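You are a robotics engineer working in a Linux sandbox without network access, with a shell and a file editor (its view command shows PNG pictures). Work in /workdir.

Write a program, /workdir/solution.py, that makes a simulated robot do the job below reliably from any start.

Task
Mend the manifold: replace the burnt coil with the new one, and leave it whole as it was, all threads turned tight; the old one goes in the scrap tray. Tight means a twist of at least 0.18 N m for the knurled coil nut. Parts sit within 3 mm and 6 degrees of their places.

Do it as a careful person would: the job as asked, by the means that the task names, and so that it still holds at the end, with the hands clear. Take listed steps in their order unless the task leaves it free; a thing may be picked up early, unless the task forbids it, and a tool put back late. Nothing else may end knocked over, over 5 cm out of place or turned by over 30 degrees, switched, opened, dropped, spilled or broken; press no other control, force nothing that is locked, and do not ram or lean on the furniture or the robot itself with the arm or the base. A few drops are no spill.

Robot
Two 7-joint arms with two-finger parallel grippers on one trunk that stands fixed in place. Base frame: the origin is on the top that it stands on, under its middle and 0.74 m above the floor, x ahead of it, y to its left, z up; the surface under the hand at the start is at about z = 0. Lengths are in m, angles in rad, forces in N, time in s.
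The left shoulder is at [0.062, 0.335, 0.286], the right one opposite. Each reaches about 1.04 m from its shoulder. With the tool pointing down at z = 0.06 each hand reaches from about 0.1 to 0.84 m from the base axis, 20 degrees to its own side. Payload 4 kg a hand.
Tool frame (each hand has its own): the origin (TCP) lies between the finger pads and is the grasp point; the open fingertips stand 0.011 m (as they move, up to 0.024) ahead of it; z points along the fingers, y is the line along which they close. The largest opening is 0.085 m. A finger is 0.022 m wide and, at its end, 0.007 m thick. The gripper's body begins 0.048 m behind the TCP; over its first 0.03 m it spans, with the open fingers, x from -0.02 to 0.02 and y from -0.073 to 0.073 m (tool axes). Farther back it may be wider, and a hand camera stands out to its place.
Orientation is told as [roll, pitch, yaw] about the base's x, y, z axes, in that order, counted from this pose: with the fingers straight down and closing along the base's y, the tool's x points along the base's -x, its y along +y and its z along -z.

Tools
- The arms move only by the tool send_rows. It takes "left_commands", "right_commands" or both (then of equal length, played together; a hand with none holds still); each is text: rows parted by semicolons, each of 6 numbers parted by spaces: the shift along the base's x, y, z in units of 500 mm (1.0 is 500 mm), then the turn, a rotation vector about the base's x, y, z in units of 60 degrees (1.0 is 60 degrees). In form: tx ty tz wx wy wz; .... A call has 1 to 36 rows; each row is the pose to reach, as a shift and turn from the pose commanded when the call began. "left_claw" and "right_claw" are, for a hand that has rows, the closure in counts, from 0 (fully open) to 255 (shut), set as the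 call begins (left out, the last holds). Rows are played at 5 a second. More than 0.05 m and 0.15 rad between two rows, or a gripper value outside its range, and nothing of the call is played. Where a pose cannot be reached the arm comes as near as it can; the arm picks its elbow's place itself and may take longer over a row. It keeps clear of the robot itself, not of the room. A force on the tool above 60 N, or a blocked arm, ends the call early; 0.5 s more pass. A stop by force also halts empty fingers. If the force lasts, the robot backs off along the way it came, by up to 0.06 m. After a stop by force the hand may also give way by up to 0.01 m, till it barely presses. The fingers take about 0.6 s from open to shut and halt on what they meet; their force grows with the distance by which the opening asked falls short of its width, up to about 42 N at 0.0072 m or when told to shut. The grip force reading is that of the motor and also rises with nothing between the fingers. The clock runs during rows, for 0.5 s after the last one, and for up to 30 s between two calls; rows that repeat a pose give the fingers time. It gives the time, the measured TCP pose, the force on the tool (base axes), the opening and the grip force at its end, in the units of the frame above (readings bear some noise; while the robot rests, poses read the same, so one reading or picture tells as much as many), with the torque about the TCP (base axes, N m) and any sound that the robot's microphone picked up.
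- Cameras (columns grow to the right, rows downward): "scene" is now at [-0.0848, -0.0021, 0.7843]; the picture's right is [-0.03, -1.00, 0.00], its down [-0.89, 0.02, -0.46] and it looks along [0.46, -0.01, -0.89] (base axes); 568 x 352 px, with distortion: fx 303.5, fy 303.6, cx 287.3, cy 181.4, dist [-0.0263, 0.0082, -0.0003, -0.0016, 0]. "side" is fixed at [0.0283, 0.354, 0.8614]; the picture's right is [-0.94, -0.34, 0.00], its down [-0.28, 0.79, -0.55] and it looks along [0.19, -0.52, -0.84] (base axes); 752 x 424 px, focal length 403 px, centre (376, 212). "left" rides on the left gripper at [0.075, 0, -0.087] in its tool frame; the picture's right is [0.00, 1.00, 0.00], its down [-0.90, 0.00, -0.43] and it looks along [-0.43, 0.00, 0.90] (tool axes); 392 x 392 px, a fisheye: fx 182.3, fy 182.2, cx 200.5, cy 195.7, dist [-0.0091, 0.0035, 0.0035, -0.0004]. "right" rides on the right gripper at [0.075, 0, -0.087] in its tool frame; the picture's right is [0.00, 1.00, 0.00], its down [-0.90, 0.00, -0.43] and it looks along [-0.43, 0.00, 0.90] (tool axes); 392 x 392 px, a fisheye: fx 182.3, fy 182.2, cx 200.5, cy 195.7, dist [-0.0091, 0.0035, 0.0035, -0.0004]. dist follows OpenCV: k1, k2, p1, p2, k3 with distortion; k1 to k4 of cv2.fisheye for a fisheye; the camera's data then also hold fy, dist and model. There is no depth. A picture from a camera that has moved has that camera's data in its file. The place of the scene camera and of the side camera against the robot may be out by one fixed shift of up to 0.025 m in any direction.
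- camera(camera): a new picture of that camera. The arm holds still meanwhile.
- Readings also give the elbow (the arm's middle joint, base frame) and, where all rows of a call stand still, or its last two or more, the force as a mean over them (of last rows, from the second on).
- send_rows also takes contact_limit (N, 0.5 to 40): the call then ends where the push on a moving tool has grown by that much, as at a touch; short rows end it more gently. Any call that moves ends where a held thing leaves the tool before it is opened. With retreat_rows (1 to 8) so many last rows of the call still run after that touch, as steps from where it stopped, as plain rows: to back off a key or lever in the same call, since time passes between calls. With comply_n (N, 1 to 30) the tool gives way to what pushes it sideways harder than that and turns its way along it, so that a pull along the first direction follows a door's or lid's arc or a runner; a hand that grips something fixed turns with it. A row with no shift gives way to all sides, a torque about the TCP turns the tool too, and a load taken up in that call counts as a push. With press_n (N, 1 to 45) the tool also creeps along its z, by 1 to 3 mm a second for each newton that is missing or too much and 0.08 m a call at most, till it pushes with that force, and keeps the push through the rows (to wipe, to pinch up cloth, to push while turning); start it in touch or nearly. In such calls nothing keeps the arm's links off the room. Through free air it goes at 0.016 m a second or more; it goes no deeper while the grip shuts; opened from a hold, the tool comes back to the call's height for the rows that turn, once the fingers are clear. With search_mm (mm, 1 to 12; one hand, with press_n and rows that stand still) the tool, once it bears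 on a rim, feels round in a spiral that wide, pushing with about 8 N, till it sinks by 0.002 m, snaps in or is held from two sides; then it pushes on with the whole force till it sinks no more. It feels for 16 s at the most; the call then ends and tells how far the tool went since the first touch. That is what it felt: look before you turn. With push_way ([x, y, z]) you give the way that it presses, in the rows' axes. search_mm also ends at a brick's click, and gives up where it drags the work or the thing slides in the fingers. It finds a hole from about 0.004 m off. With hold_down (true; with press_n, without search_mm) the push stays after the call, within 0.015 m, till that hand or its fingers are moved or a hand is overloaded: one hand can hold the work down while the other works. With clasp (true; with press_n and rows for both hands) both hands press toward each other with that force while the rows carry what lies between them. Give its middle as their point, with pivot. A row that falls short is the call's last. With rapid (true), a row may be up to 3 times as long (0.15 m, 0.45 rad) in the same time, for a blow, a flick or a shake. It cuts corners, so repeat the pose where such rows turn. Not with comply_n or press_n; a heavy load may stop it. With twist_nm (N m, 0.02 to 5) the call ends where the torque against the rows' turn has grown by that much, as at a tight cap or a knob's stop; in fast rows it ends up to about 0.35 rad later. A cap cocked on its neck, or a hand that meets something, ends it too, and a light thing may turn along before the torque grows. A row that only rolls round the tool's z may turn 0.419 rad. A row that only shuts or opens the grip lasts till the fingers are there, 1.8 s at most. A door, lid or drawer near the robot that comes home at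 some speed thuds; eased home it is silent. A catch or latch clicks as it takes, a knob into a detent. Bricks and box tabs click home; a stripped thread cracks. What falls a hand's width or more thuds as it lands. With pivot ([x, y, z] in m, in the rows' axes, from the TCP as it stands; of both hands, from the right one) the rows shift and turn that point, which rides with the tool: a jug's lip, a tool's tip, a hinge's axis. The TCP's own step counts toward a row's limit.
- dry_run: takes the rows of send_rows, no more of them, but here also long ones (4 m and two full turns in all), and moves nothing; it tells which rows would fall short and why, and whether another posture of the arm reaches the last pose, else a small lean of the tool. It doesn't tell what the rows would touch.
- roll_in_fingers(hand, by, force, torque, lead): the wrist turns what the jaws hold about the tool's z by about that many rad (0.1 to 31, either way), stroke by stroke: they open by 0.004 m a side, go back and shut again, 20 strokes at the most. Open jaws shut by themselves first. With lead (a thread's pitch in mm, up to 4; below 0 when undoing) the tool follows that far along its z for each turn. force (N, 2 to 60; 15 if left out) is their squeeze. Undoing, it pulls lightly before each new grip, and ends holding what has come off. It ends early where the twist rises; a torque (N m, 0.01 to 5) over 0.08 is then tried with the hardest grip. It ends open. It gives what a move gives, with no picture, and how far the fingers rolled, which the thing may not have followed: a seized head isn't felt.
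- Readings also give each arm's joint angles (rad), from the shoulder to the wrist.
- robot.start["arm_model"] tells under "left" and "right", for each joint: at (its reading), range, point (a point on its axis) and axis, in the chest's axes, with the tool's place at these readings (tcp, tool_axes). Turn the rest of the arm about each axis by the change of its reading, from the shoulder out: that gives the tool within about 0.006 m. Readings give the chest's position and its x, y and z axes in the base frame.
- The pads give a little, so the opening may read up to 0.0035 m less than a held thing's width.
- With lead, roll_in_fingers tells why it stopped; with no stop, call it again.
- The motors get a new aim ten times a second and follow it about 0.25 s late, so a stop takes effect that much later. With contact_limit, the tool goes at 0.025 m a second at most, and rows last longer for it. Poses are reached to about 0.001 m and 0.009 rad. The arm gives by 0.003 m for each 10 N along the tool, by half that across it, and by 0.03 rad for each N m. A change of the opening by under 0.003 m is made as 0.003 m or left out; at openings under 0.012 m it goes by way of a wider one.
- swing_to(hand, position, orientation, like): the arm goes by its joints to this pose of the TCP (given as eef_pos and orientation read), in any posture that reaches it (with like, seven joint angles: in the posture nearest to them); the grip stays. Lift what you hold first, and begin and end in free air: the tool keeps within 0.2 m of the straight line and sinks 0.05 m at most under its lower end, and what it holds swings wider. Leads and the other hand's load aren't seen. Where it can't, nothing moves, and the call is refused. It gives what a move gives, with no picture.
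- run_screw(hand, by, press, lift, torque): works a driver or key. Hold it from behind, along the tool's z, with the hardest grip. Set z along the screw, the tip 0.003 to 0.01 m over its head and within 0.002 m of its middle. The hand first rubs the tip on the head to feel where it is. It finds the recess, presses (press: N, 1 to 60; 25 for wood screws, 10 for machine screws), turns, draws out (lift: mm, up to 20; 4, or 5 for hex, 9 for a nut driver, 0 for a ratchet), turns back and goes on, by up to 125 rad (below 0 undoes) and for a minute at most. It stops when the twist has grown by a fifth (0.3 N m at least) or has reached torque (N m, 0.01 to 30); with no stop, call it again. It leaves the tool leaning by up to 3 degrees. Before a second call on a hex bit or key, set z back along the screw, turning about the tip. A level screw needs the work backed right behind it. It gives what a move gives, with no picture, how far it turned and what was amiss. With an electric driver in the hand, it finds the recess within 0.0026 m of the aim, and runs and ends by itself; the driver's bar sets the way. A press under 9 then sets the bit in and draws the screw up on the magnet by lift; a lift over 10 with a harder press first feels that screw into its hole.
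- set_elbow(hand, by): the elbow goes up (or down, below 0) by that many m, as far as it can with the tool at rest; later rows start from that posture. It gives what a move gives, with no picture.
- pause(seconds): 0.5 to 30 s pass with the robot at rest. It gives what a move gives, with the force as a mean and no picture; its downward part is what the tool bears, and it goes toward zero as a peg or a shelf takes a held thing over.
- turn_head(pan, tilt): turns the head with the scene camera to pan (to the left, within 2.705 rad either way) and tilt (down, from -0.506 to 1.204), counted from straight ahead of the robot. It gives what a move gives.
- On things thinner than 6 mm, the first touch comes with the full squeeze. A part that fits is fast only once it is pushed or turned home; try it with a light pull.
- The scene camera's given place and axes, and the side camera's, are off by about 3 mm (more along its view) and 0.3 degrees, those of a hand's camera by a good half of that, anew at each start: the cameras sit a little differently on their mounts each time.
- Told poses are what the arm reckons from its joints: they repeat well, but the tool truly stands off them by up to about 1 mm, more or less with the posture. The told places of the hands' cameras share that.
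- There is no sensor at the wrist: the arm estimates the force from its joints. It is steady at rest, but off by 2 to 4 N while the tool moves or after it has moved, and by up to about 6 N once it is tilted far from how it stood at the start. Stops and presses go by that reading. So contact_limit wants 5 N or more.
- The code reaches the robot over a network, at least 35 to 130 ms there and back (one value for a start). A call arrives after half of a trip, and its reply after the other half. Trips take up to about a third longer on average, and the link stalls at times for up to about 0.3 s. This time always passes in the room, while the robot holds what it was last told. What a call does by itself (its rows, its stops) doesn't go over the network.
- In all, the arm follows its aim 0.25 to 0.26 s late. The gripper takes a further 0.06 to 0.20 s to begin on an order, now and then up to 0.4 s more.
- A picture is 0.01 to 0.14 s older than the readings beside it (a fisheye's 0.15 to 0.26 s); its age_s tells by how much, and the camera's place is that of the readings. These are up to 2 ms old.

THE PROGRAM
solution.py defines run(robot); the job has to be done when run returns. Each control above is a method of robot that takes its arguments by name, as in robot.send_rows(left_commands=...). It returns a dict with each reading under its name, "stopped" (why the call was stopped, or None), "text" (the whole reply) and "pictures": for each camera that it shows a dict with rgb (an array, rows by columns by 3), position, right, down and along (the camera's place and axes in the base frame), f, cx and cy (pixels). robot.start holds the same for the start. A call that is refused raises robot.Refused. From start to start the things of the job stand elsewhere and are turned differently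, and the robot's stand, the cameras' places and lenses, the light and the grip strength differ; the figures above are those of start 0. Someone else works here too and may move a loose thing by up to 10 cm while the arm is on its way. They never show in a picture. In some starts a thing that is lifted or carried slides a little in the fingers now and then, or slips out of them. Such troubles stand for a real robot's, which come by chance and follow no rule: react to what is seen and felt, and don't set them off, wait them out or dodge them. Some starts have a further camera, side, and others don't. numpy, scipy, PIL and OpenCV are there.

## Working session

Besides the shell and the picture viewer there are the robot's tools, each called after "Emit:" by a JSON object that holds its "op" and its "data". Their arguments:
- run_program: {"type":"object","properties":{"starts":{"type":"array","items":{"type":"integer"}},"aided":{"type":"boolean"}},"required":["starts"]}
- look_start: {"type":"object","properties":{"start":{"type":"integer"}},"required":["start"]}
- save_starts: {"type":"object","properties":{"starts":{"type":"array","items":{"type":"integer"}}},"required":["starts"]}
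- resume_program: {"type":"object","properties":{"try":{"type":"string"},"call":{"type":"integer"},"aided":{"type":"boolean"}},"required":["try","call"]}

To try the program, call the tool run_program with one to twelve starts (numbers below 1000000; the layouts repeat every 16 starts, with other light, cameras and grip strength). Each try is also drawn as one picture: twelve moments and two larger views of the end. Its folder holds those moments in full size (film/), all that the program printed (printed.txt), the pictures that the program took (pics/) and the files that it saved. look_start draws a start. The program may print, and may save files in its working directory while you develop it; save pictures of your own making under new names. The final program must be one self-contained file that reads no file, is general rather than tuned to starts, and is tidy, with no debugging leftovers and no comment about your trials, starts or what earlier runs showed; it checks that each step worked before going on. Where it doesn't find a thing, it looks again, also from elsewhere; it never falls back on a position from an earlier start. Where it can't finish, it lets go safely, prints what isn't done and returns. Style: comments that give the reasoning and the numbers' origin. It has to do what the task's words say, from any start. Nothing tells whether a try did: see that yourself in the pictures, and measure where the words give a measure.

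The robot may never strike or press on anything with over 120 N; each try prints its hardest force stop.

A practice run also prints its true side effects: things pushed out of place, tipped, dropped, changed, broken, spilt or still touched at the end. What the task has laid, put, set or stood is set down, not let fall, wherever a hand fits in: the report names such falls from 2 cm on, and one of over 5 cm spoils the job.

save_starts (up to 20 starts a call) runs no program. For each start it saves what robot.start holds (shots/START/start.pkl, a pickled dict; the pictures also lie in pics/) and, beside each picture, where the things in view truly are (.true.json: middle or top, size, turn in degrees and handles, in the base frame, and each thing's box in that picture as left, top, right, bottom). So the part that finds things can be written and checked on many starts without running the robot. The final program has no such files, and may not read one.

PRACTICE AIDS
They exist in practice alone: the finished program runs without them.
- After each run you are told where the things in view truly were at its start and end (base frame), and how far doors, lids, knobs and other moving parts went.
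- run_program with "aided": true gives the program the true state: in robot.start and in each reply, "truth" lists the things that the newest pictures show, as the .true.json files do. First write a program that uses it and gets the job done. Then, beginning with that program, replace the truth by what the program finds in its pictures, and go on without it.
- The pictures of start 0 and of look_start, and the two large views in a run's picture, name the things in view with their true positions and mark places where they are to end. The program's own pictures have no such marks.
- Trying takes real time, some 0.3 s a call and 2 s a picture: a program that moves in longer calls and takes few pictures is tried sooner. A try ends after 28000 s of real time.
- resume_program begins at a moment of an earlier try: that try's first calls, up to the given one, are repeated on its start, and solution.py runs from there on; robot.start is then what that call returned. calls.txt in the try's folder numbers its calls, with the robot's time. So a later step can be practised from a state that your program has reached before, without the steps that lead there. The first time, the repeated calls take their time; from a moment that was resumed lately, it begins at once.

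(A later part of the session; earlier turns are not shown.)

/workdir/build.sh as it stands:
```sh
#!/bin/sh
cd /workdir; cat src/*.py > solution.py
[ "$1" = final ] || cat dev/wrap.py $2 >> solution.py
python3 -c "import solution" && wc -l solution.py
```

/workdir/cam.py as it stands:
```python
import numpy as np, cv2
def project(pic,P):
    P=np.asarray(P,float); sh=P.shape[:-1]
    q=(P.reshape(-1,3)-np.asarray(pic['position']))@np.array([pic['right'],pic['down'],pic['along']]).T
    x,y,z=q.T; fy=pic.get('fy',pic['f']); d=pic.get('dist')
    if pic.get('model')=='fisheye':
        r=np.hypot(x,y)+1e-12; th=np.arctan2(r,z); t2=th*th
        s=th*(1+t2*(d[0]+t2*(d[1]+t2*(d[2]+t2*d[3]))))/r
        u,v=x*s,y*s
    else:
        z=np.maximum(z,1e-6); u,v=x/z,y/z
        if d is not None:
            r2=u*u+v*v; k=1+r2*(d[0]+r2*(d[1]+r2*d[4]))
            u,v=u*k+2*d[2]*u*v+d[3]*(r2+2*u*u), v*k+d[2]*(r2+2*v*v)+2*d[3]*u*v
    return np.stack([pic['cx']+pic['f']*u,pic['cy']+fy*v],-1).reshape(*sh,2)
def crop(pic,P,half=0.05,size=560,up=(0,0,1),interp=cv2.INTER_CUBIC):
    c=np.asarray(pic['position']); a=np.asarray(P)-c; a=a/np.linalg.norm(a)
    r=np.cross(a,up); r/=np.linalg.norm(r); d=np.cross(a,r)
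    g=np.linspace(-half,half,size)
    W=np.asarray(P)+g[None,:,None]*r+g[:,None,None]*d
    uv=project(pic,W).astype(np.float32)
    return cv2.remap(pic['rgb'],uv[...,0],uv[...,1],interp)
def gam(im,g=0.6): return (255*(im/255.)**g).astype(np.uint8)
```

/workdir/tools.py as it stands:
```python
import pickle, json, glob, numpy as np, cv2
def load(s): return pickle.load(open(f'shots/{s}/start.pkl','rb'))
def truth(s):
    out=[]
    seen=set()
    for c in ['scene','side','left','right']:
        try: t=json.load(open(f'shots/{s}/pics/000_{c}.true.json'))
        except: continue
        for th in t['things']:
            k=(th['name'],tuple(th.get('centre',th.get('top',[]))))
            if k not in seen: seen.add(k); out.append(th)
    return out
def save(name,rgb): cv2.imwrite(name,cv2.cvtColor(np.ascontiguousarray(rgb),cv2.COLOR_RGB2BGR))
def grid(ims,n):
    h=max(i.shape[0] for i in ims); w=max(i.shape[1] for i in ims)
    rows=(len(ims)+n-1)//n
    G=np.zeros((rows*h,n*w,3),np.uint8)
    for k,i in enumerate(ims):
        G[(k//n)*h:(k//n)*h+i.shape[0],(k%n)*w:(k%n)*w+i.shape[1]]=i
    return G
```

```bash
cd /workdir && cat src/e_arm.py && cat dev/wrap.py && cat dev/vv.py
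```

```text
# ---------------------------------------------------------------- moving

HOVER = 0.045  # the hand comes in, and backs out, along its own axis by this much


class Setback(Exception):
    """Something went wrong that a fresh look and another try may put right."""


def backed(at, by=HOVER):
    return at @ pose(-Z * by)


def line(stops, step=0.04, turn=0.13):
    """Poses along straight lines through the stops, within a row's limits (0.05 m, 0.15 rad)."""
    poses = []
    for a, b in zip(stops, stops[1:]):
        shift, spin = b[:3, 3] - a[:3, 3], rotvec(b[:3, :3] @ a[:3, :3].T)
        count = int(np.ceil(max(norm(shift) / step, norm(spin) / turn, 1)))
        poses += [turned(shifted(a, shift * t), spin * t) for t in np.arange(1, count + 1) / count]
    return poses


class Arm:
    """One arm. Rows count from the commanded pose, which no reading tells: it is kept in `aim`."""

    # From the arm's model: upper arm, forearm, wrist joint to TCP, and the shoulder's height.
    UPPER, FORE, WRIST, SHOULDER = 0.421, 0.314, 0.31, 0.286
    # The tool's roll against the arm's plane, short of the last joint's ends.
    ROLL = (0.4, 5.9)

    def __init__(self, robot, side, readings):
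        self.robot, self.side, self.readings = robot, side, readings
        self.sign = 1 if side == "left" else -1
        self.base = np.array([0.062, 0.335 * self.sign, 0.0])
        self.aim = self.at
        self.trim = np.zeros(6)
        self.parked = False
        self.hold = None
        self.snapped = False  # whether the last push fit that it heard went in ("snap"), not out ("pop")

    def read(self, key):
        return self.readings[f"{self.side}_{key}"]

    @property
    def at(self):
        return pose(self.read("eef_pos"), Rotation.from_euler("xyz", self.read("orientation")).as_matrix() @ TOOL_DOWN)

    def call(self, name, **arguments):
        reply = getattr(self.robot, name)(**arguments)
        self.readings.update(reply)
        if sound := re.search(r"heard:.*\b(snap|pop)\b", reply["text"]):
            self.snapped = sound[1] == "snap"
        return reply

    def bearing(self, place):
        x, y, _ = np.moveaxis(place - self.base, -1, 0)
        return np.hypot(x, y), np.arctan2(y, x)

    def strain(self, place):
        """How far a place lies outside the ring that the hand reaches well, pointing down."""
        return np.maximum(0.0, abs(self.bearing(place)[0] - 0.48) - 0.22)

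    def wrist(self, at):
        """The wrist's distance, bearing and height from the shoulder, and the tool's roll."""
        place = placed(at, -Z * self.WRIST)
        distance, bearing = self.bearing(place)
        return distance, bearing, place[2] - self.SHOULDER, (yaw_and_lean(at)[0] - bearing) % (2 * np.pi)

    def likely(self, at):
        """A quick first test of reach, to spare dry runs."""
        distance, _, height, roll = self.wrist(at)
        return 0.22 < np.hypot(distance, height) < self.UPPER + self.FORE - 0.01 and self.ROLL[0] < roll < self.ROLL[1]

    def arc(self, stops):
        """Poses through the stops that go round the arm's column and keep the roll off its ends."""
        def polar(at):
            _, bearing, _, roll = self.wrist(at)
            return np.array([*self.bearing(at[:3, 3]), at[2, 3], bearing + roll, *yaw_and_lean(at)[1]])

        poses = [stops[0]]
        for a, b in itertools.pairwise(map(polar, stops)):
            count = int(np.ceil(max(norm((b - a) / [0.04, 0.08, 0.04, 0.125, 0.125, 0.125, 1]), 1)))
            for distance, bearing, height, yaw, *lean in np.linspace(a, b, count + 1)[1:]:
                poses.append(tool(self.base + distance * heading(bearing) + Z * height, yaw, lean))
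        return poses

    def rows(self, poses):
        rows, last = [], np.zeros(3)
        for at in poses:
            spin = rotvec(at[:3, :3] @ self.aim[:3, :3].T)
            other = spin * (1 - 2 * np.pi / max(norm(spin), 1e-9))  # the same turn, past half a circle
            last = min(spin, other, key=lambda v: norm(v - last))
            rows.append(" ".join(f"{v:.6f}" for v in (*(at - self.aim)[:3, 3] / 0.5, *last / np.radians(60))))
        return {f"{self.side}_commands": "; ".join(rows)}

    def reachable(self, poses):
        """How many of the poses are reached in turn, by dry run, and whether the last is out of all reach."""
        picks = np.unique(np.linspace(0, len(poses) - 1, 36).astype(int))
        text = self.robot.dry_run(**self.rows([poses[k] for k in picks]))["text"]
        short = re.search(r"row (\d+)", text)
        return picks[int(short[1]) - 1] if short else len(poses), "no clear posture" in text

    def play(self, poses, **options):
        """Follow the poses. Returns whether a touch or twist that was asked for ended that."""
        for first in range(0, len(poses), 36):
            batch = poses[first:first + 36]
            reply = self.call("send_rows", **self.rows(batch), **options)
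            text = reply["text"]
            if "lies on the row's line" in text:
                way = (batch[-1] - self.aim)[:3, 3]
                self.aim = shifted(self.aim, way * ((self.at - self.aim)[:3, 3] @ way) / (way @ way))
            elif reply["stopped"] or "out of reach" in text or "press_n" in options:
                self.aim = self.at
            else:
                self.aim = batch[-1]
            if trouble := re.search("out of reach|the held thing left the tool", text):
                raise Setback(trouble[0])
            if reply["stopped"]:
                if "asked" in reply["stopped"] or "search_mm" in options:
                    return True
                raise Setback(reply["stopped"])
        return False

    def go(self, *stops, step=0.04, **options):
        return self.play(line([self.aim, *stops], step), **options)

    def back_out(self, by=HOVER):
        """Draw the hand back along its own axis, as far as the arm lets it."""
        path = line([self.aim, backed(self.aim, by)], 0.012)
        self.play(path[:self.reachable(path)[0]])

    def settle(self):
        """Poses are reached to about 1 mm and 0.009 rad; more than that means `aim` has drifted."""
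        goal = self.aim
        shift, turn = apart(self.at, goal)
        if shift > 0.0012 or turn > 0.012:
            self.aim = self.at
            self.go(goal)

    def swing(self, distance, bearing):
        """Go high above the table by the joints, which also brings the elbow back to the top."""
        height = 0.42
        rise = height + self.WRIST - self.SHOULDER
        elbow = np.arccos((distance ** 2 + rise ** 2 - self.UPPER ** 2 - self.FORE ** 2) / (2 * self.UPPER * self.FORE))
        shoulder = np.arctan2(distance, rise) - np.arctan2(self.FORE * np.sin(elbow), self.UPPER + self.FORE * np.cos(elbow))
        place = self.base + distance * heading(bearing) + Z * height
        reply = self.call("swing_to", hand=self.side, position=place.tolist(), orientation=[0.0, 0.0, wrap(bearing + np.pi)],
                          like=[-self.sign * bearing, shoulder, 0.0, elbow, 0.0, np.pi - shoulder - elbow, 0.0])
        self.aim = self.at if reply["stopped"] else tool(place, bearing + np.pi)
        if reply["stopped"]:
            raise Setback(reply["stopped"])

    def raise_elbow(self):
        self.call("set_elbow", hand=self.side, by=0.3)

    def grip(self, opening):
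        counts = int(round(np.clip(1 - opening / 0.085, 0, 1) * 255))
        self.play([self.aim] * 3, **{f"{self.side}_claw": counts})

    def look(self):
        self.call("pause", seconds=0.7)  # pictures lag the readings, and the hand takes a moment to rest
        picture = self.robot.camera(camera=self.side)["pictures"][self.side]
        return View(picture, [(Shape(hand_solids(self.read("grip_width")), 0.05), self.at)], self.trim)

    def outline(self):
        """Points all over the hand and what it holds, in the tool's frame."""
        points = hand_outline(round(self.read("grip_width"), 3))
        return np.vstack([points, placed(self.hold.at, self.hold.part.shape.corners)]) if self.hold else points



# ================= development wrapper =================
import resource as _rs
cv2.setNumThreads(1)
import pickle as _pk, time as _tm, traceback as _tb
_LOG=[]; _OUT=[]; _SHOTS=[]; _N=[0,0]; _LAST={}; _print=print
def note(*a): _OUT.append('#%d t%.0f '%(_N[0],_LAST.get('clock',0))+' '.join(str(x) for x in a))
def print(*a): note('PRINT',*a); _N.append(0); len(_N)<14 and _print('#%d'%_N[0],*[str(x)[:110] for x in a])
_CAP=1500
class _Enough(BaseException): pass
class _Spy:
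    def __init__(s,r): s.r=r; s.start=r.start; s.Refused=r.Refused; _LAST.update(r.start)
    def __getattr__(s,name):
        def f(**kw):
            try: d=getattr(s.r,name)(**kw)
            except s.r.Refused as e: note('REFUSED',name,e); raise
            if name=='dry_run':
                _N[1]+=1
                if 'every row' not in d['text']: note('   dry',d['text'][:150].replace('\n','|'))
                return d
            _N[0]+=1; _LAST.update(d)
            if d.get('clock',0)>_CAP: raise _Enough()
            _LOG.append(dict(n=_N[0],call=name,kw={k:v for k,v in kw.items() if 'commands' not in k},**{k:v for k,v in d.items() if k!='pictures'}))
            ex=' | '.join(l[:90] for l in d['text'].split('\n') if not l.startswith(('clock','left','right','chest','head pan','taken')))
            if name=='camera':
                c=kw['camera']; _SHOTS.append(dict(tag=len(_SHOTS),cam=c,pic=d['pictures'][c],n=_N[0],truth=d.get('truth'),trim=[a.trim.copy() for a in _JOB[0].arms if a.side==c][0],read={k:v for k,v in _LAST.items() if k not in('pictures','truth','arm_model')}))
            elif name!='pause':
                h=kw.get('hand') or ('left' if 'left_commands' in kw else 'right'); g=lambda k:d[h+'_'+k]
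                note('  ',name[:5],h[0],len(kw.get(h+'_commands','').split(';')),{k:v for k,v in kw.items() if k not in(h+'_commands','hand','position','orientation','like')} or '',g('eef_pos'),np.round(g('orientation'),2).tolist(),'F',g('contact_force'),'Tz',g('torque')[2],'w',g('grip_width'),'q3 %.1f'%g('joint angles')[2],ex)
            return d
        return f
def _fmt(a):
    if isinstance(a,np.ndarray) and a.shape==(4,4): return '<%s yaw %.1f tilt %.1f>'%((a[:3,3]*1e3).round(1),np.degrees(np.arctan2(a[1,0],a[0,0])),np.degrees(tilt(a)))
    if isinstance(a,Grip): return 'grip'+_fmt(a.at)+'%.0f'%(a.width*1e3)
    if isinstance(a,(Thing,)): return a.name
    if isinstance(a,Arm): return a.side
    if isinstance(a,list): return '[%d]'%len(a)
    if isinstance(a,np.ndarray): return str(a.round(3)) if a.size<8 else '[%d]'%len(a)
    return str(a)[:20]
def _trace(cls,name,after=None,before=True):
    f=getattr(cls,name)
    def g(self,*a,**k):
        if before: note(name,*map(_fmt,a))
        t=_tm.process_time(); r=f(self,*a,**k)
        if after: note(name,'->',after(self,r,*a),'cpu %.1f'%(_tm.process_time()-t))
        return r
    setattr(cls,name,g)
for _n in ('locate','pick','put','shift','recover','mount','look_round','unscrew','tighten'): _trace(Job,_n)
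def _truth(thing,at):
    nm={'manifold':'manifold base','nut':'knurled coil nut','elbow':'drain elbow'}.get(thing.name,thing.name)
    T=[t for t in (_SHOTS[-1]['truth'] or []) if t['name']==nm]
    if not T: return ''
    off={'manifold':(0,0,52),'scrap tray':(0,0,15),'nut':(0,0,0),'elbow':(0,7,0)}.get(thing.name,(0,-2,0)); c=placed(at,np.array(off)*MM); t=min(T,key=lambda t:norm(c-t['centre']))
    return 'ERR %s true yaw %d tilt %d'%(((c-t['centre'])*1e3).round(1),t['yaw'],t['tilt'])
def _rec(s,r,guess,views,screens):
    _LOG.append(dict(n=_N[0],call='recognise',name=s.name,guess=guess,result=r,shot=len(_SHOTS),count=len(views)))
    return '%s shots<%d '%(s.name,len(_SHOTS))+('None' if r is None else _fmt(r)+' s %.0f %.2f '%score(s.shape,r,views,screens)+_truth(s,r))
for _c in (Thing,Part): _trace(_c,'recognise',_rec,False)
_trace(Thing,'sightings',lambda s,r,views,screens,w:s.name+' '+' '.join(_fmt(a)+'%.0f %.2f'%score(s.shape,a,views,screens) for a in r[:3]),False)
_trace(Job,'in_hand',lambda s,r,arm,v:_fmt(r)+' planned '+_fmt(arm.hold.at),False)
_JOB=[]
def _init(self,robot,f=Job.__init__): f(self,robot); _JOB.append(self)
Job.__init__=_init
def _conf(self,thing,view,within,f=Job.confirm):
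    sc=self.room.screens(thing); at=thing.match(thing.at,[view],sc)[0]; note('confirm',thing.name,((at-thing.at)[:3,3]*1e3).round(1),'s %.0f %.2f'%score(thing.shape,at,[view],sc)); return f(self,thing,view,within)
Job.confirm=_conf
_trace(Job,'survey',lambda s,r:'worker %s trim %s %s'%(s.worker.side,(s.worker.trim[:3]*1e3).round(1),np.degrees(s.worker.trim[3:]).round(2)))
_job_run=run
def run(robot):
    try: _job_run(_Spy(robot))
    except _Enough: _print('CAPPED')
    except Exception: _OUT.append(_tb.format_exc()); _print('CRASH',_tb.format_exc()[-400:])
    finally:
        note('END dry runs',_N[1],'pictures',len(_SHOTS),'cpu %.0f'%_tm.process_time(),'MB',_rs.getrusage(0).ru_maxrss//1024)
        open('out.txt','w').write('\n'.join(_OUT)+'\n'); _pk.dump(_SHOTS,open('shots.pkl','wb')); _pk.dump(_LOG,open('log.pkl','wb'))
import sys,pickle,glob,time,os
sys.path.insert(0,'/workdir')
for f in sorted(glob.glob('/workdir/'+os.environ.get('SRC','src')+'/*.py')): exec(compile(open(f).read(),f,'exec'))
from cam import crop,gam
import tools
from tools import grid
def save(im,name='a'): tools.save(f'v/{name}.png',im)
def shots(r): return pickle.load(open(('' if r.startswith('runs') else 'runs/')+r+'/shots.pkl','rb'))
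def log(r): return pickle.load(open(('' if r.startswith('runs') else 'runs/')+r+'/log.pkl','rb'))
def toolpose(x):
    h=x['cam']; r=x['read']; return pose(r[h+'_eef_pos'],Rotation.from_euler('xyz',r[h+'_orientation']).as_matrix()@TOOL_DOWN)
def mkview(x,trim=None):
    if trim is None: trim=x.get('trim',np.zeros(6))
    sc=[(Shape(hand_solids(x['read'][x['cam']+'_grip_width']),0.05),toolpose(x))] if x['cam'] in('left','right') else []
    return View(x['pic'],sc,trim)
def tr(x,name,near=None):
    c=[t for t in x['truth'] if t['name']==name]
    if near is not None: c.sort(key=lambda t:norm(np.array(t['centre'])-near))
    return c[0] if c else None
OFF={'manifold base':(0,0,-0.052),'scrap tray':(0,0,-0.015),'new coil':(0,0.002,0),'burnt coil':(0,0.002,0),'drain elbow':(0,-0.007,0),'knurled coil nut':(0,0,0)}
class _R:
    start={f'{h}_{k}':[0,0,0] for h in('left','right') for k in('eef_pos','orientation')}
J=Job(_R)
TH={'manifold base':J.manifold,'scrap tray':J.tray,'new coil':J.coil,'burnt coil':J.burnt,'drain elbow':J.elbow,'knurled coil nut':J.nut}
SH={k:v.shape for k,v in TH.items()}; BY={v.name:v for v in TH.values()}
def tpose(t): return pose(t['centre'],rot(Z*np.radians(t['yaw'])))@pose(OFF[t['name']])
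def draw(view,items,centre,half,size=300,label=None,g=0.75):
    a=centre-view.eye; dist=norm(a); a=a/dist; r=np.cross(view.axes[:,1],a); r/=norm(r); d=np.cross(a,r)
    gg=np.linspace(-half,half,size); W=centre+gg[None,:,None]*r+gg[:,None,None]*d; uv=view.project(W).astype(np.float32)
    im=gam(cv2.remap(view.picture['rgb'],uv[...,0],uv[...,1],cv2.INTER_CUBIC),g).copy()
    for k,(sh,at) in enumerate(items):
        q=view.edges(sh,at)[0]-view.eye; s=dist/(q@a)
        for u in (np.c_[q@r*s,q@d*s]/half+1)/2*(size-1): cv2.circle(im,(int(round(u[0])),int(round(u[1]))),1 if size>300 else 0,[(255,0,255),(0,255,255),(255,255,0)][k%3],-1)
    if label: cv2.putText(im,label,(2,12),0,0.4,(255,255,255),2); cv2.putText(im,label,(2,12),0,0.4,(0,0,0),1)
    return im
def parts_score(shape,at,view,screens=()):
    px,layers,w=view.marks(shape,at,screens); u,v=np.rint(px).astype(int).T; e=view.evidence[v,u,layers]; out={}
    m=layers<SLOTS; out['edge']=(round(float(w[m].sum())),round(float(w[m]@e[m]/max(w[m].sum(),1e-9)),2))
    for k,p in enumerate(PAINTS):
        m=layers==SLOTS+k
        if m.any(): out[p]=(round(float(w[m].sum())),round(float(w[m]@e[m]/w[m].sum()),2),np.median(view.tone[v[m],u[m]],0).astype(float).round(2).tolist())
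    return out
```

```bash
cd /workdir && sed -n 1,310p src/f_job.py
```

```text
# ---------------------------------------------------------------- the job

GAP = 0.016  # the jaws open by this much more than a part's width
STEEPEST = 0.85  # a hand that leans more than this would scrape the table
PITCH = 1.25 * MM  # M8
THREAD = 8 * MM  # from where the nut first rests on the thread to its seat
TIGHT = 0.18
PATIENCE = 3000  # s on the robot's clock: about four times what the job takes

# What a hand holds: the part, its pose in the tool's frame and the jaws' width on it.
Hold = namedtuple("Hold", "part at width")


def lean(at):
    return np.pi - tilt(at)


class Job:
    def __init__(self, robot):
        self.robot = robot
        readings = dict(robot.start)
        self.arms = [Arm(robot, side, readings) for side in ("left", "right")]
        self.worker = self.arms[0]  # the arm that works at the manifold
        self.manifold = Thing("manifold", manifold_solids(), "green", (STEM, 0, 108), 40)
        self.tray = Thing("scrap tray", tray_solids(), "red", (0, 0, 10), 200)
        # The elbow snaps on at 15 to 18 N; the others slide, and need just more than the force's noise.
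        coil = [(X, (0, 0, 0), 33), (Y, (0, -2, 0), 38), (Z, (0, 0, 0), 35)]
        nut = [(heading(k * np.pi / 4), (0, 0, 0), 25.6) for k in range(4)] + [(Z, (0, 0, 0), 13)]
        elbow = [(X, (0, 0, 0), 15.8), (Y, (0, 7, 3), 29.5)]
        self.burnt = Part("burnt coil", coil_solids("burnt", "burnt"), "burnt", COIL_SEAT, coil, 5, 10)
        self.coil = Part("new coil", coil_solids("steel", "black"), "black", COIL_SEAT, coil, 5, 10)
        self.nut = Part("nut", nut_solids(), "white", NUT_SEAT, nut, 4.5, 6, round=True)
        self.elbow = Part("elbow", elbow_solids(), "green", ELBOW_SEAT, elbow, 8, 23)
        self.parts = [self.burnt, self.coil, self.nut, self.elbow]
        self.room = Room([self.manifold, self.tray, *self.parts])
        self.close_ups = []  # the views of the thing that was found last
        self.jolted = False  # the manifold isn't fixed, so work on it may shift it by a mm or two
        self.upset = False

    # ------------------------------------------------------------ getting about

    def use(self, arm):
        """Have the other arm out of the way, to its own side, and this one in front."""
        for other in self.arms:
            if other is not arm and not other.parked:
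                self.withdraw(other)
                other.swing(0.48, 1.6 * other.sign)
                other.parked = True
        if arm.parked:
            arm.swing(0.38, -0.9 * arm.sign)
            arm.parked = False
        return arm

    def withdraw(self, arm):
        """Lift the hand above all that is on the table, so that it may swing."""
        distance, bearing = arm.bearing(arm.aim[:3, 3])
        roll = np.clip(arm.wrist(arm.aim)[3], 1.0, 5.3)
        if arm.aim[2, 3] < 0.38:
            self.travel(arm, tool(arm.base + heading(bearing) * np.clip(distance, 0.3, 0.55) + Z * 0.39, bearing + roll))

    def arms_for(self, place):
        """The arms by how well they reach a place; the working one is worth 0.06 m of stretch."""
        return sorted(self.arms, key=lambda arm: arm.strain(place) - 0.06 * (arm is self.worker))

    def route(self, arm, goal, *beyond):
        """A way to the goal that stays just clear of all things, or None. The arm must reach `beyond` too."""
        heights = self.room.heights(0.012, arm.hold and arm.hold.part)
        outline, start = arm.outline(), arm.aim
        # Where the camera would swing into the robot, the hand turns somewhere else on its way.
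        turning = [start[:3, 3] + share * (goal - start)[:3, 3] + X * ahead
                   for ahead in (0.06, 0.12, 0) for share in (0.5, 0, 1)]
        for via in [[]] + [[pose(place, at[:3, :3]) for at in (start, goal)] for place in turning]:
            poses = arm.arc([start, *via, goal])
            lifts = ndimage.maximum_filter1d([max(0.0, 0.012 - clearance(heights, at, outline)) for at in poses], 3)
            stops = [start, *(shifted(at, Z * lift) for at, lift in zip(poses, lifts)), goal]
            path = line([b for a, b in zip([None, *stops], stops) if a is None or max(apart(a, b)) > 1e-6] + [goal])
            tried = path + line([goal, *beyond])
            reached, hopeless = arm.reachable(tried)
            if reached == len(tried):
                return path
            if hopeless or reached >= len(path):
                return None
        return None

    def travel(self, arm, goal):
        path = self.route(arm, goal)
        if path is None:  # the elbow drifts sideways as the hand turns, which may be in the way
            arm.raise_elbow()
            path = self.route(arm, goal)
        if path is None:
            raise Setback(f"the {arm.side} hand finds no way")
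        arm.play(path)

    # ------------------------------------------------------------ finding things

    def look_round(self, arm, target, count, height=0.075):
        """Views of a place from different sides, from as near as the hand can get."""
        self.use(arm)
        if abs(arm.read("joint angles")[2]) > 0.8:
            arm.raise_elbow()
        if arm.read("grip_width") < 0.08:
            arm.grip(0.085)
        heights = self.room.heights(0.012)
        hand = Shape(hand_solids(0.085), 0.05)
        choices = []
        for offset, yaw in itertools.product(lattice(0.1, 0.05), np.arange(12) * np.pi / 6):
            at = tool(target + offset + Z * height, yaw)
            at = shifted(at, Z * max(0.0, 0.012 - clearance(heights, at, arm.outline())))
            eye = placed(at, CAMERA)
            sight = (target - eye) @ at[:3, :3] @ CAMERA_AXIS / norm(target - eye)
            hidden = hand.cast(at, eye, target + lattice(0.012, 0.024))[0].min() < 1
            if sight > 0.7 and not hidden and arm.likely(at):
                choices.append((at, eye, 12 * norm(at[:3, 3] - target) + 20 * arm.strain(at[:3, 3])))
        views = []

        def cost(choice):
            at, eye, far = choice
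            sides = [(e - target)[:2] / max(norm((e - target)[:2]), 0.06) for e in (eye, *(v.eye for v in views))]
            alike = max([-0.4] + [sides[0] @ side for side in sides[1:]])
            return far + 2 * alike + 0.15 * abs(arm.wrist(at)[3] - arm.wrist(arm.aim)[3]) - norm(sides[0])

        for _ in range(count):
            choices.sort(key=cost)
            for at, _, _ in choices[:40]:
                del choices[0]
                path = self.route(arm, at)
                if path:
                    arm.play(path)
                    views.append(arm.look())
                    break
        if not views:
            raise Setback("there is no place to look from")
        return views

    def survey(self):
        """See from above what is where, and measure the working hand's camera on the manifold."""
        for arm in self.arms:
            if not arm.parked and arm.aim[2, 3] < 0.4:
                arm.back_out(0.42 - arm.aim[2, 3])
        arm = self.use(self.arms[0])
        arm.swing(0.38, -0.9 * arm.sign)
        arm.grip(0)  # shut fingers hide least
        views = []
        for y in (0.12, -0.2):
            self.travel(arm, tool((0.27, y, 0.34), np.pi))
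            views.append(arm.look())
        self.room.survey(views)
        for thing in self.room.things:
            thing.lose()
        self.manifold.at = next(iter(self.sightings(self.manifold, views, self.manifold.last, 0.8)), None)
        if self.manifold.at is None:
            self.locate(self.manifold)
        for part in (self.burnt, self.nut, self.elbow):
            part.at, part.mounted, part.sure = self.seat(part), True, True
        for thing in (self.tray, self.coil):  # they are laid out beside it
            thing.last = self.manifold.at[:3, 3]
            thing.at = next(iter(self.sightings(thing, views, thing.last, 0.42)), None)
        places = [self.stem()] * 3 + [thing.at[:3, 3] for thing in (self.tray, self.coil) if thing.at is not None]
        self.worker = arm = min(self.arms, key=lambda arm: sum(map(arm.strain, places)))
        self.locate(self.manifold, 4, arm.trim)
        return True

    def sightings(self, thing, views, middle, radius):
        where = (self.room.tall < 0.06) & (norm((GRID - middle)[..., :2], axis=-1) < radius)
        return thing.sightings(views, self.room.screens(thing), where)

    def guesses(self, thing):
        """Where a thing may be: where it was, then whatever looks like it from farther and farther round."""
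        if thing.at is not None:
            yield thing.at
        tried = []
        for middle in (thing.last * [1, 1, 0], *(np.array([0.25, y, 0.0]) for y in (0.0, 0.4, -0.4))):
            views = self.look_round(self.arms_for(middle)[0], middle, 2, height=0.24)
            for guess in self.sightings(thing, views, middle, 0.4)[:3]:
                if all(apart(guess, other)[0] > 0.012 for other in tried):
                    tried.append(guess)
                    yield guess

    def locate(self, thing, count=2, trim=None):
        """Find a thing's exact pose, or raise a setback. Returns the close views of it."""
        if thing in self.parts and self.off_stem(thing.last if thing.at is None else thing.at[:3, 3]) < 0.03:
            views = self.locate(self.manifold)
            if self.identify(thing, self.seat(thing), views):
                return views
            thing.lose()
        for guess in self.guesses(thing):
            thing.at = guess  # the hand keeps clear of it
            if thing is self.manifold:
                target = placed(guess, np.array([-STEM, 0, 95]) * MM)
            else:
                target = guess[:3, 3]
            views = self.look_round(self.arms_for(target)[0] if trim is None else self.worker, target, count)
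            if self.identify(thing, guess, views, trim):
                return views
            print(f"The {thing.name} isn't at {guess[:2, 3].round(2)}.")
            thing.at, thing.sure = None, False
        raise Setback(f"the {thing.name} isn't to be seen")

    def identify(self, thing, guess, views, trim=None):
        screens = self.room.screens(thing)
        at = thing.recognise(guess, views, screens)
        if at is None:
            return False
        if trim is not None:
            at = fit(thing.shape, at, views, LEVEL * [1, 1, 0.1, 1, 1, 1], screens, trim, (2, 1.5, 1.5) + (1,) * 7)
            at = shifted(at, -Z * at[2, 3])
        thing.at, thing.last, thing.sure, self.close_ups = at, at[:3, 3], True, views
        if thing is self.manifold:
            self.jolted = False
            for part in self.parts:  # what is on the stem has moved with it
                if part.at is not None and part.mounted:
                    part.at = shifted(part.at, (self.stem() - part.at[:3, 3]) * [1, 1, 0])
        elif thing in self.parts:
            thing.mounted = self.off_stem(at[:3, 3]) < 0.006 and at[2, 3] > 0.05
            if thing.mounted and tilt(at) < 0.3 and abs(at[2, 3] - thing.seat) < 0.002:
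                thing.at = pose(self.seat(thing)[:3, 3], levelled(at)[:3, :3])
        return True

    def confirm(self, thing, view, within):
        """How far off its place a view shows a thing; more than `within` is a setback."""
        at, share = thing.match(thing.at, [view], self.room.screens(thing))
        shift = (at - thing.at)[:3, 3] * [1, 1, 0]
        if norm(shift) > within or share < 0.2:
            if thing is self.manifold:
                self.jolted = True
            elif thing is self.tray:
                thing.lose()
            raise Setback(f"the {thing.name} isn't where it was")
        return shift

    def stem(self):
        return placed(self.manifold.at, -X * STEM * MM)

    def off_stem(self, place):
        return norm((place - self.stem())[:2])

    def seat(self, part):
        return pose(self.stem() + Z * part.seat, self.manifold.at[:3, :3])

    # ------------------------------------------------------------ handling parts

    def room_for(self, heights, at, width, floor):
        """By how much a hand that grips there clears the things round it and the surface below."""
        return min(clearance(heights, at, hand_outline(round(width + GAP, 3))),
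                   placed(at, hand_outline(round(width, 3)))[:, 2].min() - floor)

    def grips(self, arm, part, home):
        """The grips that there is room for where the part lies, with their costs."""
        heights = self.room.heights(0.004, part, clutter=False)
        for grip in part.grips:
            at = part.at @ grip.at
            if lean(at) < STEEPEST and abs(at[2, 1]) < 0.5 and (grip.home or not home) and arm.likely(at):
                short = max(0.0, 0.001 - self.room_for(heights, at, grip.width, part.shape.foot(part.at)))
                if short < 0.008:
                    turn = abs(arm.wrist(at)[3] - arm.wrist(arm.aim)[3])
                    yield (lean(at) ** 2 + 50 * short + 0.3 * (not grip.home) + 0.05 * turn,
                           grip._replace(at=inv(part.at) @ shifted(at, Z * short)))

    def stances(self, part, grip):
        """The ways that a part so held can be stood down, with costs: as it lies, or turned towards upright."""
        for quarter in (0, 1, -1):
            at = levelled(part.at @ pose(axes=rot(grip.at[:3, 1] * quarter * np.pi / 2)))
            upset = np.arccos(abs(at[2, 2]).clip(0, 1)) if part.round else tilt(at)
            if lean(at @ grip.at) < STEEPEST:
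                yield (abs(quarter) if part is self.burnt else 2 * upset) + lean(at @ grip.at) ** 2, at[:3, :3]

    def spots(self, part, arms):
        """Bare places near the part, in good reach of these arms, away from tall things and the robot."""
        heights = self.room.heights(0.004, part)
        free, open_ = (ndimage.distance_transform_edt(heights <= low) * CELL for low in (0, 0.06))
        cost = (norm(GRID - part.at[:3, 3], axis=-1) + 8 * (0.06 - free).clip(0) + 2 * (0.12 - open_).clip(0)
                + 3 * (0.15 - GRID[..., 0]).clip(0) + 5 * sum(arm.strain(GRID) for arm in arms))
        cost[free < 0.03] = np.inf
        spots = []
        while len(spots) < 5 and np.isfinite(cost.min()):
            spots.append(GRID[np.unravel_index(cost.argmin(), cost.shape)])
            cost[norm(GRID - spots[-1], axis=-1) < 0.05] = np.inf
        return spots

    def place_for(self, arm, part, grip, spots):
        """The best pose at one of the spots that the arm can stand the part in, or None."""
        heights = self.room.heights(0.004, part, clutter=False)
        like = self.manifold.at if part in (self.coil, self.elbow) else part.at
        places = []
        for (cost, axes), (rank, spot), yaw in itertools.product(self.stances(part, grip), enumerate(spots), yaws(12)):
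            at = pose(spot, yaw @ axes)
            places.append((cost + 0.25 * rank + 0.3 * apart(at, like)[1],
                           shifted(at, Z * (spot[2] - part.shape.foot(at)))))
        places = (at for _, at in sorted(places, key=lambda entry: entry[0])
                  if arm.likely(at @ grip.at) and self.room_for(heights, at @ grip.at, grip.width, 0) > -0.005)
        for at in itertools.islice(places, 20):
            if self.route(arm, shifted(at @ grip.at, Z * HOVER), at @ grip.at):
                return at
        return None

    def within_reach(self, arm, part, grip):
        return self.route(arm, backed(part.at @ grip.at), part.at @ grip.at) is not None

    def pick(self, arm, part, grip):
        """Grip the part and lift it clear. Returns how it looks in the hand just after gripping."""
        arm.grip(grip.width + GAP)
        self.travel(arm, backed(part.at @ grip.at))
        view = arm.look()
        self.confirm(part, view, within=0.004)
        if not part.mounted:
            at = fit(part.shape, part.at, [*self.close_ups, view], LEVEL, self.room.screens(part))
            part.at = shifted(at, Z * (part.at - at)[2, 3])
        self.jolted |= part.mounted
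        part.fast = False
        if arm.go(part.at @ grip.at, contact_limit=10):
```

```bash
cd /workdir && sed -n 311,603p src/f_job.py; cat dev/o.sh dev/m.sh dev/sub.py; ls runs | tail -30
```

```text
            raise Setback(f"the fingers met something on their way round the {part.name}")
        arm.settle()
        # The jaws centre the part between them; across that, it stays where it is.
        held = shifted(inv(grip.at), placed(inv(arm.at), arm.aim[:3, 3]) * [1, 0, 1])
        if part is self.nut and part.mounted:
            self.unscrew(arm)
        else:
            arm.grip(0)
        width = arm.read("grip_width")
        if abs(width - grip.width) > (0.003 if grip.home else 0.008):
            raise Setback(f"the jaws read {width} m on the {part.name}")
        arm.hold = Hold(part, held, width)
        seen = None if part.mounted or not grip.home else self.in_hand(arm, arm.look())
        rise = STEM_TOP * MM + 0.006 - part.shape.foot(part.at) if part.mounted else 0.012
        if arm.go(shifted(arm.aim, Z * max(rise, 0.012)), step=0.005, contact_limit=1.5 * part.push):
            raise Setback(f"the {part.name} doesn't come free")
        part.mounted = False
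        part.at = arm.at @ held
        return seen

    def in_hand(self, arm, view):
        at = fit(arm.hold.part.shape, arm.at @ arm.hold.at, [view], np.array([0.004, 0.004, 0.004, 0, 0, 0.3]),
                 reaches=(4, 3, 3, 2, 2, 1.5, 1.5, 1, 1, 1, 1))
        return inv(arm.at) @ at

    def let_go(self, arm):
        if arm.hold:
            part = arm.hold.part
            part.at = arm.at @ arm.hold.at
            part.mounted = self.off_stem(part.at[:3, 3]) < 0.006
            arm.hold = None
        arm.grip(arm.read("grip_width") + GAP)
        arm.back_out()

    def put(self, arm, place):
        """Lower what is held until it touches down, and let go."""
        part, goal = arm.hold.part, place @ inv(arm.hold.at)
        self.travel(arm, shifted(goal, Z * HOVER))
        part.at = arm.at @ arm.hold.at
        if self.in_tray(place):
            shift = self.confirm(self.tray, arm.look(), within=0.02)
            self.tray.at, place, goal = (shifted(at, shift) for at in (self.tray.at, place, goal))
        # It may have slid in the fingers by 5 mm either way.
        if arm.go(shifted(goal, Z * 0.01), contact_limit=8):
            self.room.bare[norm(GRID - place[:3, 3] * [1, 1, 0], axis=-1) < 0.05] = False
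            raise Setback(f"something is in the way of the {part.name}")
        if not arm.go(shifted(goal, -Z * 0.012), step=0.002, contact_limit=6):
            raise Setback(f"the {part.name} found no ground")
        self.let_go(arm)
        part.at = place

    def shift(self, part, next_arm, spots=()):
        """Move a part to one of the spots or, failing that, to a bare place in reach of the next arm."""
        arms = [self.worker] if part.mounted else self.arms_for(part.at[:3, 3])
        plans = [(arm, spots) for arm in arms if any(arm.strain(spot) < 0.1 for spot in spots)]
        for arm, spots in plans + [(arm, self.spots(part, [arm, next_arm])) for arm in arms]:
            grips = [(cost + min(stance for stance, _ in [(9, None), *self.stances(part, grip)]), grip)
                     for cost, grip in self.grips(arm, part, home=part.mounted)]
            for _, grip in sorted(grips, key=lambda entry: entry[0])[:30]:
                if self.within_reach(self.use(arm), part, grip):
                    place = self.place_for(arm, part, grip, spots)
                    if place is not None:
                        self.pick(arm, part, grip)
                        better = self.place_for(arm, part, grip, spots) if part.round else None
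                        return self.put(arm, place if better is None else better)
        raise Setback(f"no hand can get at the {part.name}")

    def recover(self):
        """After a setback: stand down what is still held, and get the fingers clear."""
        for arm in (arm for arm in self.arms if not arm.parked):
            hold, width = arm.hold, arm.read("grip_width")
            if hold:
                part = hold.part
                part.at = arm.at @ hold.at
                if width < hold.width - 0.005:
                    print(f"The {part.name} has slipped out of the fingers.")
                    part.lose()
                    arm.hold, part.mounted = None, False
                    arm.back_out()
                elif self.off_stem(part.at[:3, 3]) < 0.006 and part.shape.foot(part.at) < STEM_TOP * MM - 0.004:
                    self.let_go(arm)  # the stem holds it
                else:
                    arm.go(shifted(arm.aim, Z * 0.012))
                    place = self.place_for(arm, part, Grip(inv(hold.at), width, False), self.spots(part, [arm]))
                    if place is None:
                        raise Setback(f"there is no place for the {part.name}")
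                    self.put(arm, place)
            elif arm.aim[2, 3] < 0.16:
                self.let_go(arm)
        self.upset = False

    # ------------------------------------------------------------ the nut

    def sweep(self, arm):
        """How far the hand can turn where it is, clockwise and anticlockwise from above."""
        roll, limits = arm.wrist(arm.aim)[3], []
        for end in arm.ROLL:
            angles = np.linspace(0, end - roll, 30)
            reached, _ = arm.reachable([turned(arm.aim, Z * angle) for angle in angles])
            limits.append(angles[-1] if reached == len(angles) else angles[max(0, reached - 3)])
        if limits[1] - limits[0] < 1:
            raise Setback("the hand has no room to turn")
        return limits

    def turn(self, arm, start, angle, height, rate, **options):
        """Turn the hand about the stem to that angle from `start`, rising or sinking to that height."""
        def angle_of(at):
            return arm.wrist(at)[3] - arm.wrist(start)[3]

        before = np.array([angle_of(arm.aim), arm.aim[2, 3]])
        count = max(1, int(np.ceil(abs(angle - before[0]) / rate)))
        stopped = arm.play([pose((*start[:2, 3], z), rot(Z * a) @ start[:3, :3])
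                            for a, z in np.linspace(before, (angle, height), count + 1)[1:]], **options)
        return angle_of(arm.aim), stopped

    def unscrew(self, arm):
        """Undo the nut stroke by stroke, following the thread. Ends holding it, free on the thread's end."""
        start = arm.aim
        low, high = self.sweep(arm)
        height = start[2, 3]
        top = max(height, height - self.nut.at[2, 3] + self.nut.seat + THREAD)
        left = 2 * np.pi * (THREAD / PITCH + 0.4)
        while left > 0:
            arm.grip(0.036)
            self.turn(arm, start, low, height, 0.38)
            arm.settle()
            arm.grip(0)
            stroke = min(high - low, left)
            height = min(top, height + stroke / (2 * np.pi) * PITCH)
            self.turn(arm, start, low + stroke, height, 0.28)
            left -= stroke

    def tighten(self, arm):
        """Run the held nut down the thread until it bears a twist that counts as tight."""
        start = pose((*self.stem()[:2], arm.aim[2, 3]), levelled(arm.aim)[:3, :3])
        low, high = self.sweep(arm)
        angle, turns, height, twists = 0.0, 0.0, start[2, 3], [0.0]
        bottom = height - THREAD + 0.001
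        while turns < THREAD / PITCH + 3:
            end = min(angle, low + 0.3)
            if not turns:  # a light push starts the thread
                reached, _ = self.turn(arm, start, end, height, 0.14, press_n=4, twist_nm=0.3)
            else:
                sunk = max(bottom, height - (angle - end) / (2 * np.pi) * PITCH)
                reached, _ = self.turn(arm, start, end, sunk, 0.2, twist_nm=0.3)
            # The torque reading wanders with the posture, but not while the arm rests. So the hand turns
            # on a little to take up the twist, and what the reading loses as the jaws open is that twist.
            # The pads slip at 0.25 to 0.4 N m, which spares the thread.
            reached, _ = self.turn(arm, start, reached - 0.25, arm.aim[2, 3], 0.1)
            loaded = arm.read("torque")[2]
            arm.grip(0.036)
            twists.append(loaded - arm.read("torque")[2])
            turns += (angle - reached) / (2 * np.pi)
            height = max(bottom, start[2, 3] - turns * PITCH)
            # One such measure may be 0.1 N m off, so it takes two in a row.
            if min(twists[-2:]) > TIGHT and turns > THREAD / PITCH - 1.5:
                print(f"The nut is home after {turns:.1f} turns and bears {twists[-2]:.2f}, then {twists[-1]:.2f} N m.")
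                return
            angle, _ = self.turn(arm, start, high, height, 0.38)
            arm.settle()
            arm.grip(0)
        raise Setback("the nut doesn't come tight")

    # ------------------------------------------------------------ the steps
    # Each looks first, returns True if it finds its work done, and otherwise does the next bit of it.

    def take_off(self, part):
        self.locate(part)
        if part.mounted:
            self.shift(part, self.worker)
        return True

    def in_tray(self, at):
        return self.tray.at is not None and all(abs(placed(inv(self.tray.at), at[:3, 3])) < (0.055, 0.045, 0.034))

    def scrap(self):
        if self.tray.at is None:
            self.locate(self.tray)
        views = self.locate(self.burnt)
        if self.in_tray(self.burnt.at):
            if not self.identify(self.tray, self.tray.at, views):
                self.tray.lose()
            return self.in_tray(self.burnt.at)
        spots = sorted(lattice(1, 1) * [0.025, 0.015, 0] + Z * 0.004, key=norm)
        self.shift(self.burnt, self.arms_for(self.tray.at[:3, 3])[0], placed(self.tray.at, np.array(spots)))
        return False

    def refit(self, part):
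        if self.jolted and not part.mounted:
            self.locate(self.manifold)
        self.locate(part)
        if part.fast and part.mounted:
            shift, turn = apart(part.at, self.seat(part))
            if shift < 0.002 and (part.round or turn < np.radians(4.5)):
                return True
        if part.mounted or not self.mount(part):
            self.shift(part, self.worker)
        return False

    def mount(self, part):
        """Bring a loose part home on the stem. Returns False if it doesn't lie right for that."""
        arm = self.worker
        if self.arms_for(part.at[:3, 3])[0] is not arm:  # only its own camera places a part well enough
            return False
        clear = STEM_TOP * MM + part.half - part.seat + 0.004  # how far above its seat it clears the stem

        def goal_for(held):
            goals = [self.seat(part) @ pose(axes=yaw) @ inv(held) for yaw in yaws(8 if part.round else 1)]
            for goal in sorted(filter(arm.likely, goals), key=lambda at: -arm.wrist(at)[3]):
                if self.route(self.use(arm), shifted(goal, Z * (clear + 0.01)), goal):
                    return goal
            return None

        grips = [grip for _, grip in sorted(self.grips(arm, part, home=True), key=lambda entry: entry[0])]
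        grip = next((grip for grip in grips if apart(part.at, levelled(part.at))[1] < 0.05
                     and goal_for(inv(grip.at)) is not None and self.within_reach(arm, part, grip)), None)
        if grip is None:
            return False
        seen = self.pick(arm, part, grip)
        goal = goal_for(arm.hold.at)
        if goal is None:
            raise Setback("the hand finds no way to the stem")
        self.travel(arm, shifted(goal, Z * (clear + 0.01)))
        part.at = arm.at @ arm.hold.at
        view = arm.look()
        self.confirm(self.manifold, view, within=0.002)
        # One picture tells a shift across the line of sight, not along it. Either of the two
        # references may be a little off, while a slide shows against both.
        now = self.in_hand(arm, view)
        across = np.cross(Y, now[:3, 3] - CAMERA)
        if all(abs((now - before)[:3, 3] @ across) / norm(across) > 0.001
               or apart(now, before)[1] > np.radians(3) and not part.round for before in (seen, arm.hold.at)):
            raise Setback(f"the {part.name} has slid in the fingers")

        arm.go(shifted(goal, Z * clear))
        arm.settle()
        self.jolted, arm.snapped = True, False
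        rest = shifted(goal, Z * THREAD * part.round)
        arm.go(shifted(rest, -Z * 0.007), step=0.002, contact_limit=part.push)
        for attempt in range(4):
            if arm.snapped if part is self.elbow else arm.at[2, 3] - rest[2, 3] < 0.002:
                break
            if attempt == 3:
                raise Setback(f"the {part.name} doesn't go down the stem")
            arm.play([arm.aim] * 3, press_n=max(part.push, 8), search_mm=3)
        if part.round:
            arm.hold, part.at, part.mounted = None, self.seat(part), True
            self.tighten(arm)
        self.let_go(arm)
        part.fast = arm.snapped or part is not self.elbow
        return True

    def finish(self):
        for arm in self.arms:
            if not arm.parked:
                self.withdraw(arm)
        return True

    def run(self):
        steps = [("finding the things", self.survey),
                 ("taking off the elbow", lambda: self.take_off(self.elbow)),
                 ("taking off the nut", lambda: self.take_off(self.nut)),
                 ("putting the burnt coil in the scrap tray", self.scrap),
                 ("fitting the new coil", lambda: self.refit(self.coil)),
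                 ("fitting and tightening the nut", lambda: self.refit(self.nut)),
                 ("fitting the elbow", lambda: self.refit(self.elbow)),
                 ("seeing that the burnt coil is still in the tray", self.scrap)]
        undone, stuck = [], False
        for name, step in steps:
            if stuck or not self.insist(step, PATIENCE):
                undone.append(name)
                # Each step builds on the one before, but the old coil need only be off the stem.
                stuck = stuck or step != self.scrap or self.burnt.mounted
        self.insist(self.finish, np.inf)
        print("Not done: " + "; ".join(undone) if undone else "The manifold is mended.")

    def insist(self, step, until):
        for _ in range(12):
            if self.worker.readings["clock"] > until:
                break
            try:
                if self.upset:
                    self.recover()
                if step():
                    return True
            except (Setback, self.robot.Refused) as trouble:
                print(f"Setback: {trouble}")
                self.upset = True
        return False


def run(robot):
    Job(robot).run()
#!/bin/sh
# usage: o.sh run from to  -> traced lines without moves and dry runs
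awk -v a=${2:-0} -v b=${3:-99999} '{n=substr($1,2)+0; if(substr($1,1,1)!="#"||(n>=a&&n<=b))print}' runs/$1/out.txt | grep -v '^#[0-9]* t[0-9]*    \(send\|swing\|set_e\|dry\)' | grep -v 'look_round\|locate manifold$' | sed 's/  */ /g; s/ tilt 0.0>/>/g' | cut -c1-${4:-170}
#!/bin/sh
# usage: m.sh run from to  -> all lines but dry runs
awk -v a=${2:-0} -v b=${3:-99999} '{n=substr($1,2)+0; if(substr($1,1,1)!="#"||(n>=a&&n<=b))print}' runs/$1/out.txt | grep -v '^#[0-9]* t[0-9]*    dry' | sed 's/  */ /g; s/ tilt 0.0>/>/g; s/, /,/g' | cut -c1-${4:-200}
def sub(p,*pairs):
    s=open(p).read()
    for a,b in pairs:
        assert s.count(a)==1,(p,a,s.count(a))
        s=s.replace(a,b)
    open(p,'w').write(s)
020_start15
020_start22
020_start31
020_start6
020_start8
021_start10
021_start2
021_start3
022_start0
022_start1
022_start10
022_start11
022_start12
022_start13
022_start2
022_start4
022_start5
022_start7
022_start8
022_start9
023_start1
023_start11
023_start12
023_start13
023_start14
023_start15
023_start2
023_start31
023_start6
023_start9
```

```bash
cd /workdir && ./build.sh dev && sh dev/o.sh 023_start1 0 99999 200 | tail -60; tail -3 runs/023_start1/calls.txt
```

```text
1501 solution.py
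#490 t1045 shift burnt coil right [9]
#490 t1045 PRINT Setback: no hand can get at the burnt coil
#490 t1045 recover
#492 t1048 locate burnt coil
#498 t1056 recognise -> burnt coil shots<95 <[240.9 -77.6 16.5] yaw 51.0 tilt 90.0> s 1082 0.63 ERR [ 0.7 0.8 -0.5] true yaw 118 tilt 90 cpu 0.3
#498 t1056 shift burnt coil right [9]
#498 t1056 PRINT Setback: no hand can get at the burnt coil
#498 t1056 recover
#500 t1059 locate burnt coil
#506 t1067 recognise -> burnt coil shots<97 <[240.9 -77.5 16.5] yaw 50.0 tilt 90.0> s 1082 0.63 ERR [ 0.6 1. -0.5] true yaw 118 tilt 90 cpu 0.4
#506 t1067 shift burnt coil right [9]
#506 t1067 PRINT Setback: no hand can get at the burnt coil
#506 t1067 recover
#508 t1070 locate burnt coil
#514 t1079 recognise -> burnt coil shots<99 <[241. -77.5 16.5] yaw 49.9 tilt 90.0> s 1082 0.64 ERR [ 0.7 0.9 -0.5] true yaw 118 tilt 90 cpu 0.3
#514 t1079 shift burnt coil right [9]
#514 t1079 PRINT Setback: no hand can get at the burnt coil
#514 t1079 recover
#516 t1082 locate burnt coil
#522 t1090 recognise -> burnt coil shots<101 <[241. -77.4 16.5] yaw 48.8 tilt 90.0> s 1089 0.63 ERR [ 0.8 1. -0.5] true yaw 118 tilt 90 cpu 0.4
#522 t1090 shift burnt coil right [9]
#522 t1090 PRINT Setback: no hand can get at the burnt coil
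#522 t1090 recover
#524 t1093 locate burnt coil
#530 t1101 recognise -> burnt coil shots<103 <[241. -77.6 16.5] yaw 49.6 tilt 90.0> s 1063 0.62 ERR [ 0.8 0.8 -0.5] true yaw 118 tilt 90 cpu 0.3
#530 t1101 shift burnt coil right [9]
#530 t1101 PRINT Setback: no hand can get at the burnt coil
#530 t1101 recover
#532 t1104 locate burnt coil
#538 t1112 recognise -> burnt coil shots<105 <[241.1 -77.4 16.5] yaw 51.1 tilt 90.0> s 1070 0.62 ERR [ 0.8 1.1 -0.5] true yaw 118 tilt 90 cpu 0.4
#538 t1112 shift burnt coil right [9]
#538 t1112 PRINT Setback: no hand can get at the burnt coil
#538 t1112 recover
#540 t1116 locate burnt coil
#546 t1124 recognise -> burnt coil shots<107 <[241.1 -77.4 16.5] yaw 53.0 tilt 90.0> s 1036 0.60 ERR [ 0.8 1. -0.5] true yaw 118 tilt 90 cpu 0.3
#546 t1124 shift burnt coil right [9]
#546 t1124 PRINT Setback: no hand can get at the burnt coil
#546 t1124 recover
#548 t1127 locate burnt coil
#554 t1135 recognise -> burnt coil shots<109 <[241. -77.5 16.5] yaw 52.6 tilt 90.0> s 1090 0.64 ERR [ 0.7 0.9 -0.5] true yaw 118 tilt 90 cpu 0.3
#554 t1135 shift burnt coil right [9]
#554 t1135 PRINT Setback: no hand can get at the burnt coil
#554 t1135 recover
#556 t1138 locate burnt coil
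#562 t1146 recognise -> burnt coil shots<111 <[241.1 -77.6 16.5] yaw 59.4 tilt 90.0> s 1072 0.63 ERR [ 0.9 0.9 -0.5] true yaw 118 tilt 90 cpu 0.3
#562 t1146 shift burnt coil right [9]
#562 t1146 PRINT Setback: no hand can get at the burnt coil
#562 t1146 recover
#564 t1150 locate burnt coil
#570 t1158 recognise -> burnt coil shots<113 <[240.9 -77.4 16.5] yaw 59.2 tilt 90.0> s 1062 0.62 ERR [ 0.7 1. -0.5] true yaw 118 tilt 90 cpu 0.3
#570 t1158 shift burnt coil right [9]
#570 t1158 PRINT Setback: no hand can get at the burnt coil
#570 t1158 recover
#572 t1161 locate burnt coil
#578 t1169 recognise -> burnt coil shots<115 <[241. -77.7 16.5] yaw 55.1 tilt 90.0> s 1101 0.64 ERR [ 0.8 0.8 -0.5] true yaw 118 tilt 90 cpu 0.3
#578 t1169 shift burnt coil right [9]
#578 t1169 PRINT Setback: no hand can get at the burnt coil
#578 t1169 recover
#581 t1174 PRINT Not done: putting the burnt coil in the scrap tray; seeing that the burnt coil is still in the tray
#581 t1174 END dry runs 187 pictures 115 cpu 166 MB 340
766 1172.0 s send_rows
767 1172.1 s dry_run
768 1174.2 s send_rows
```

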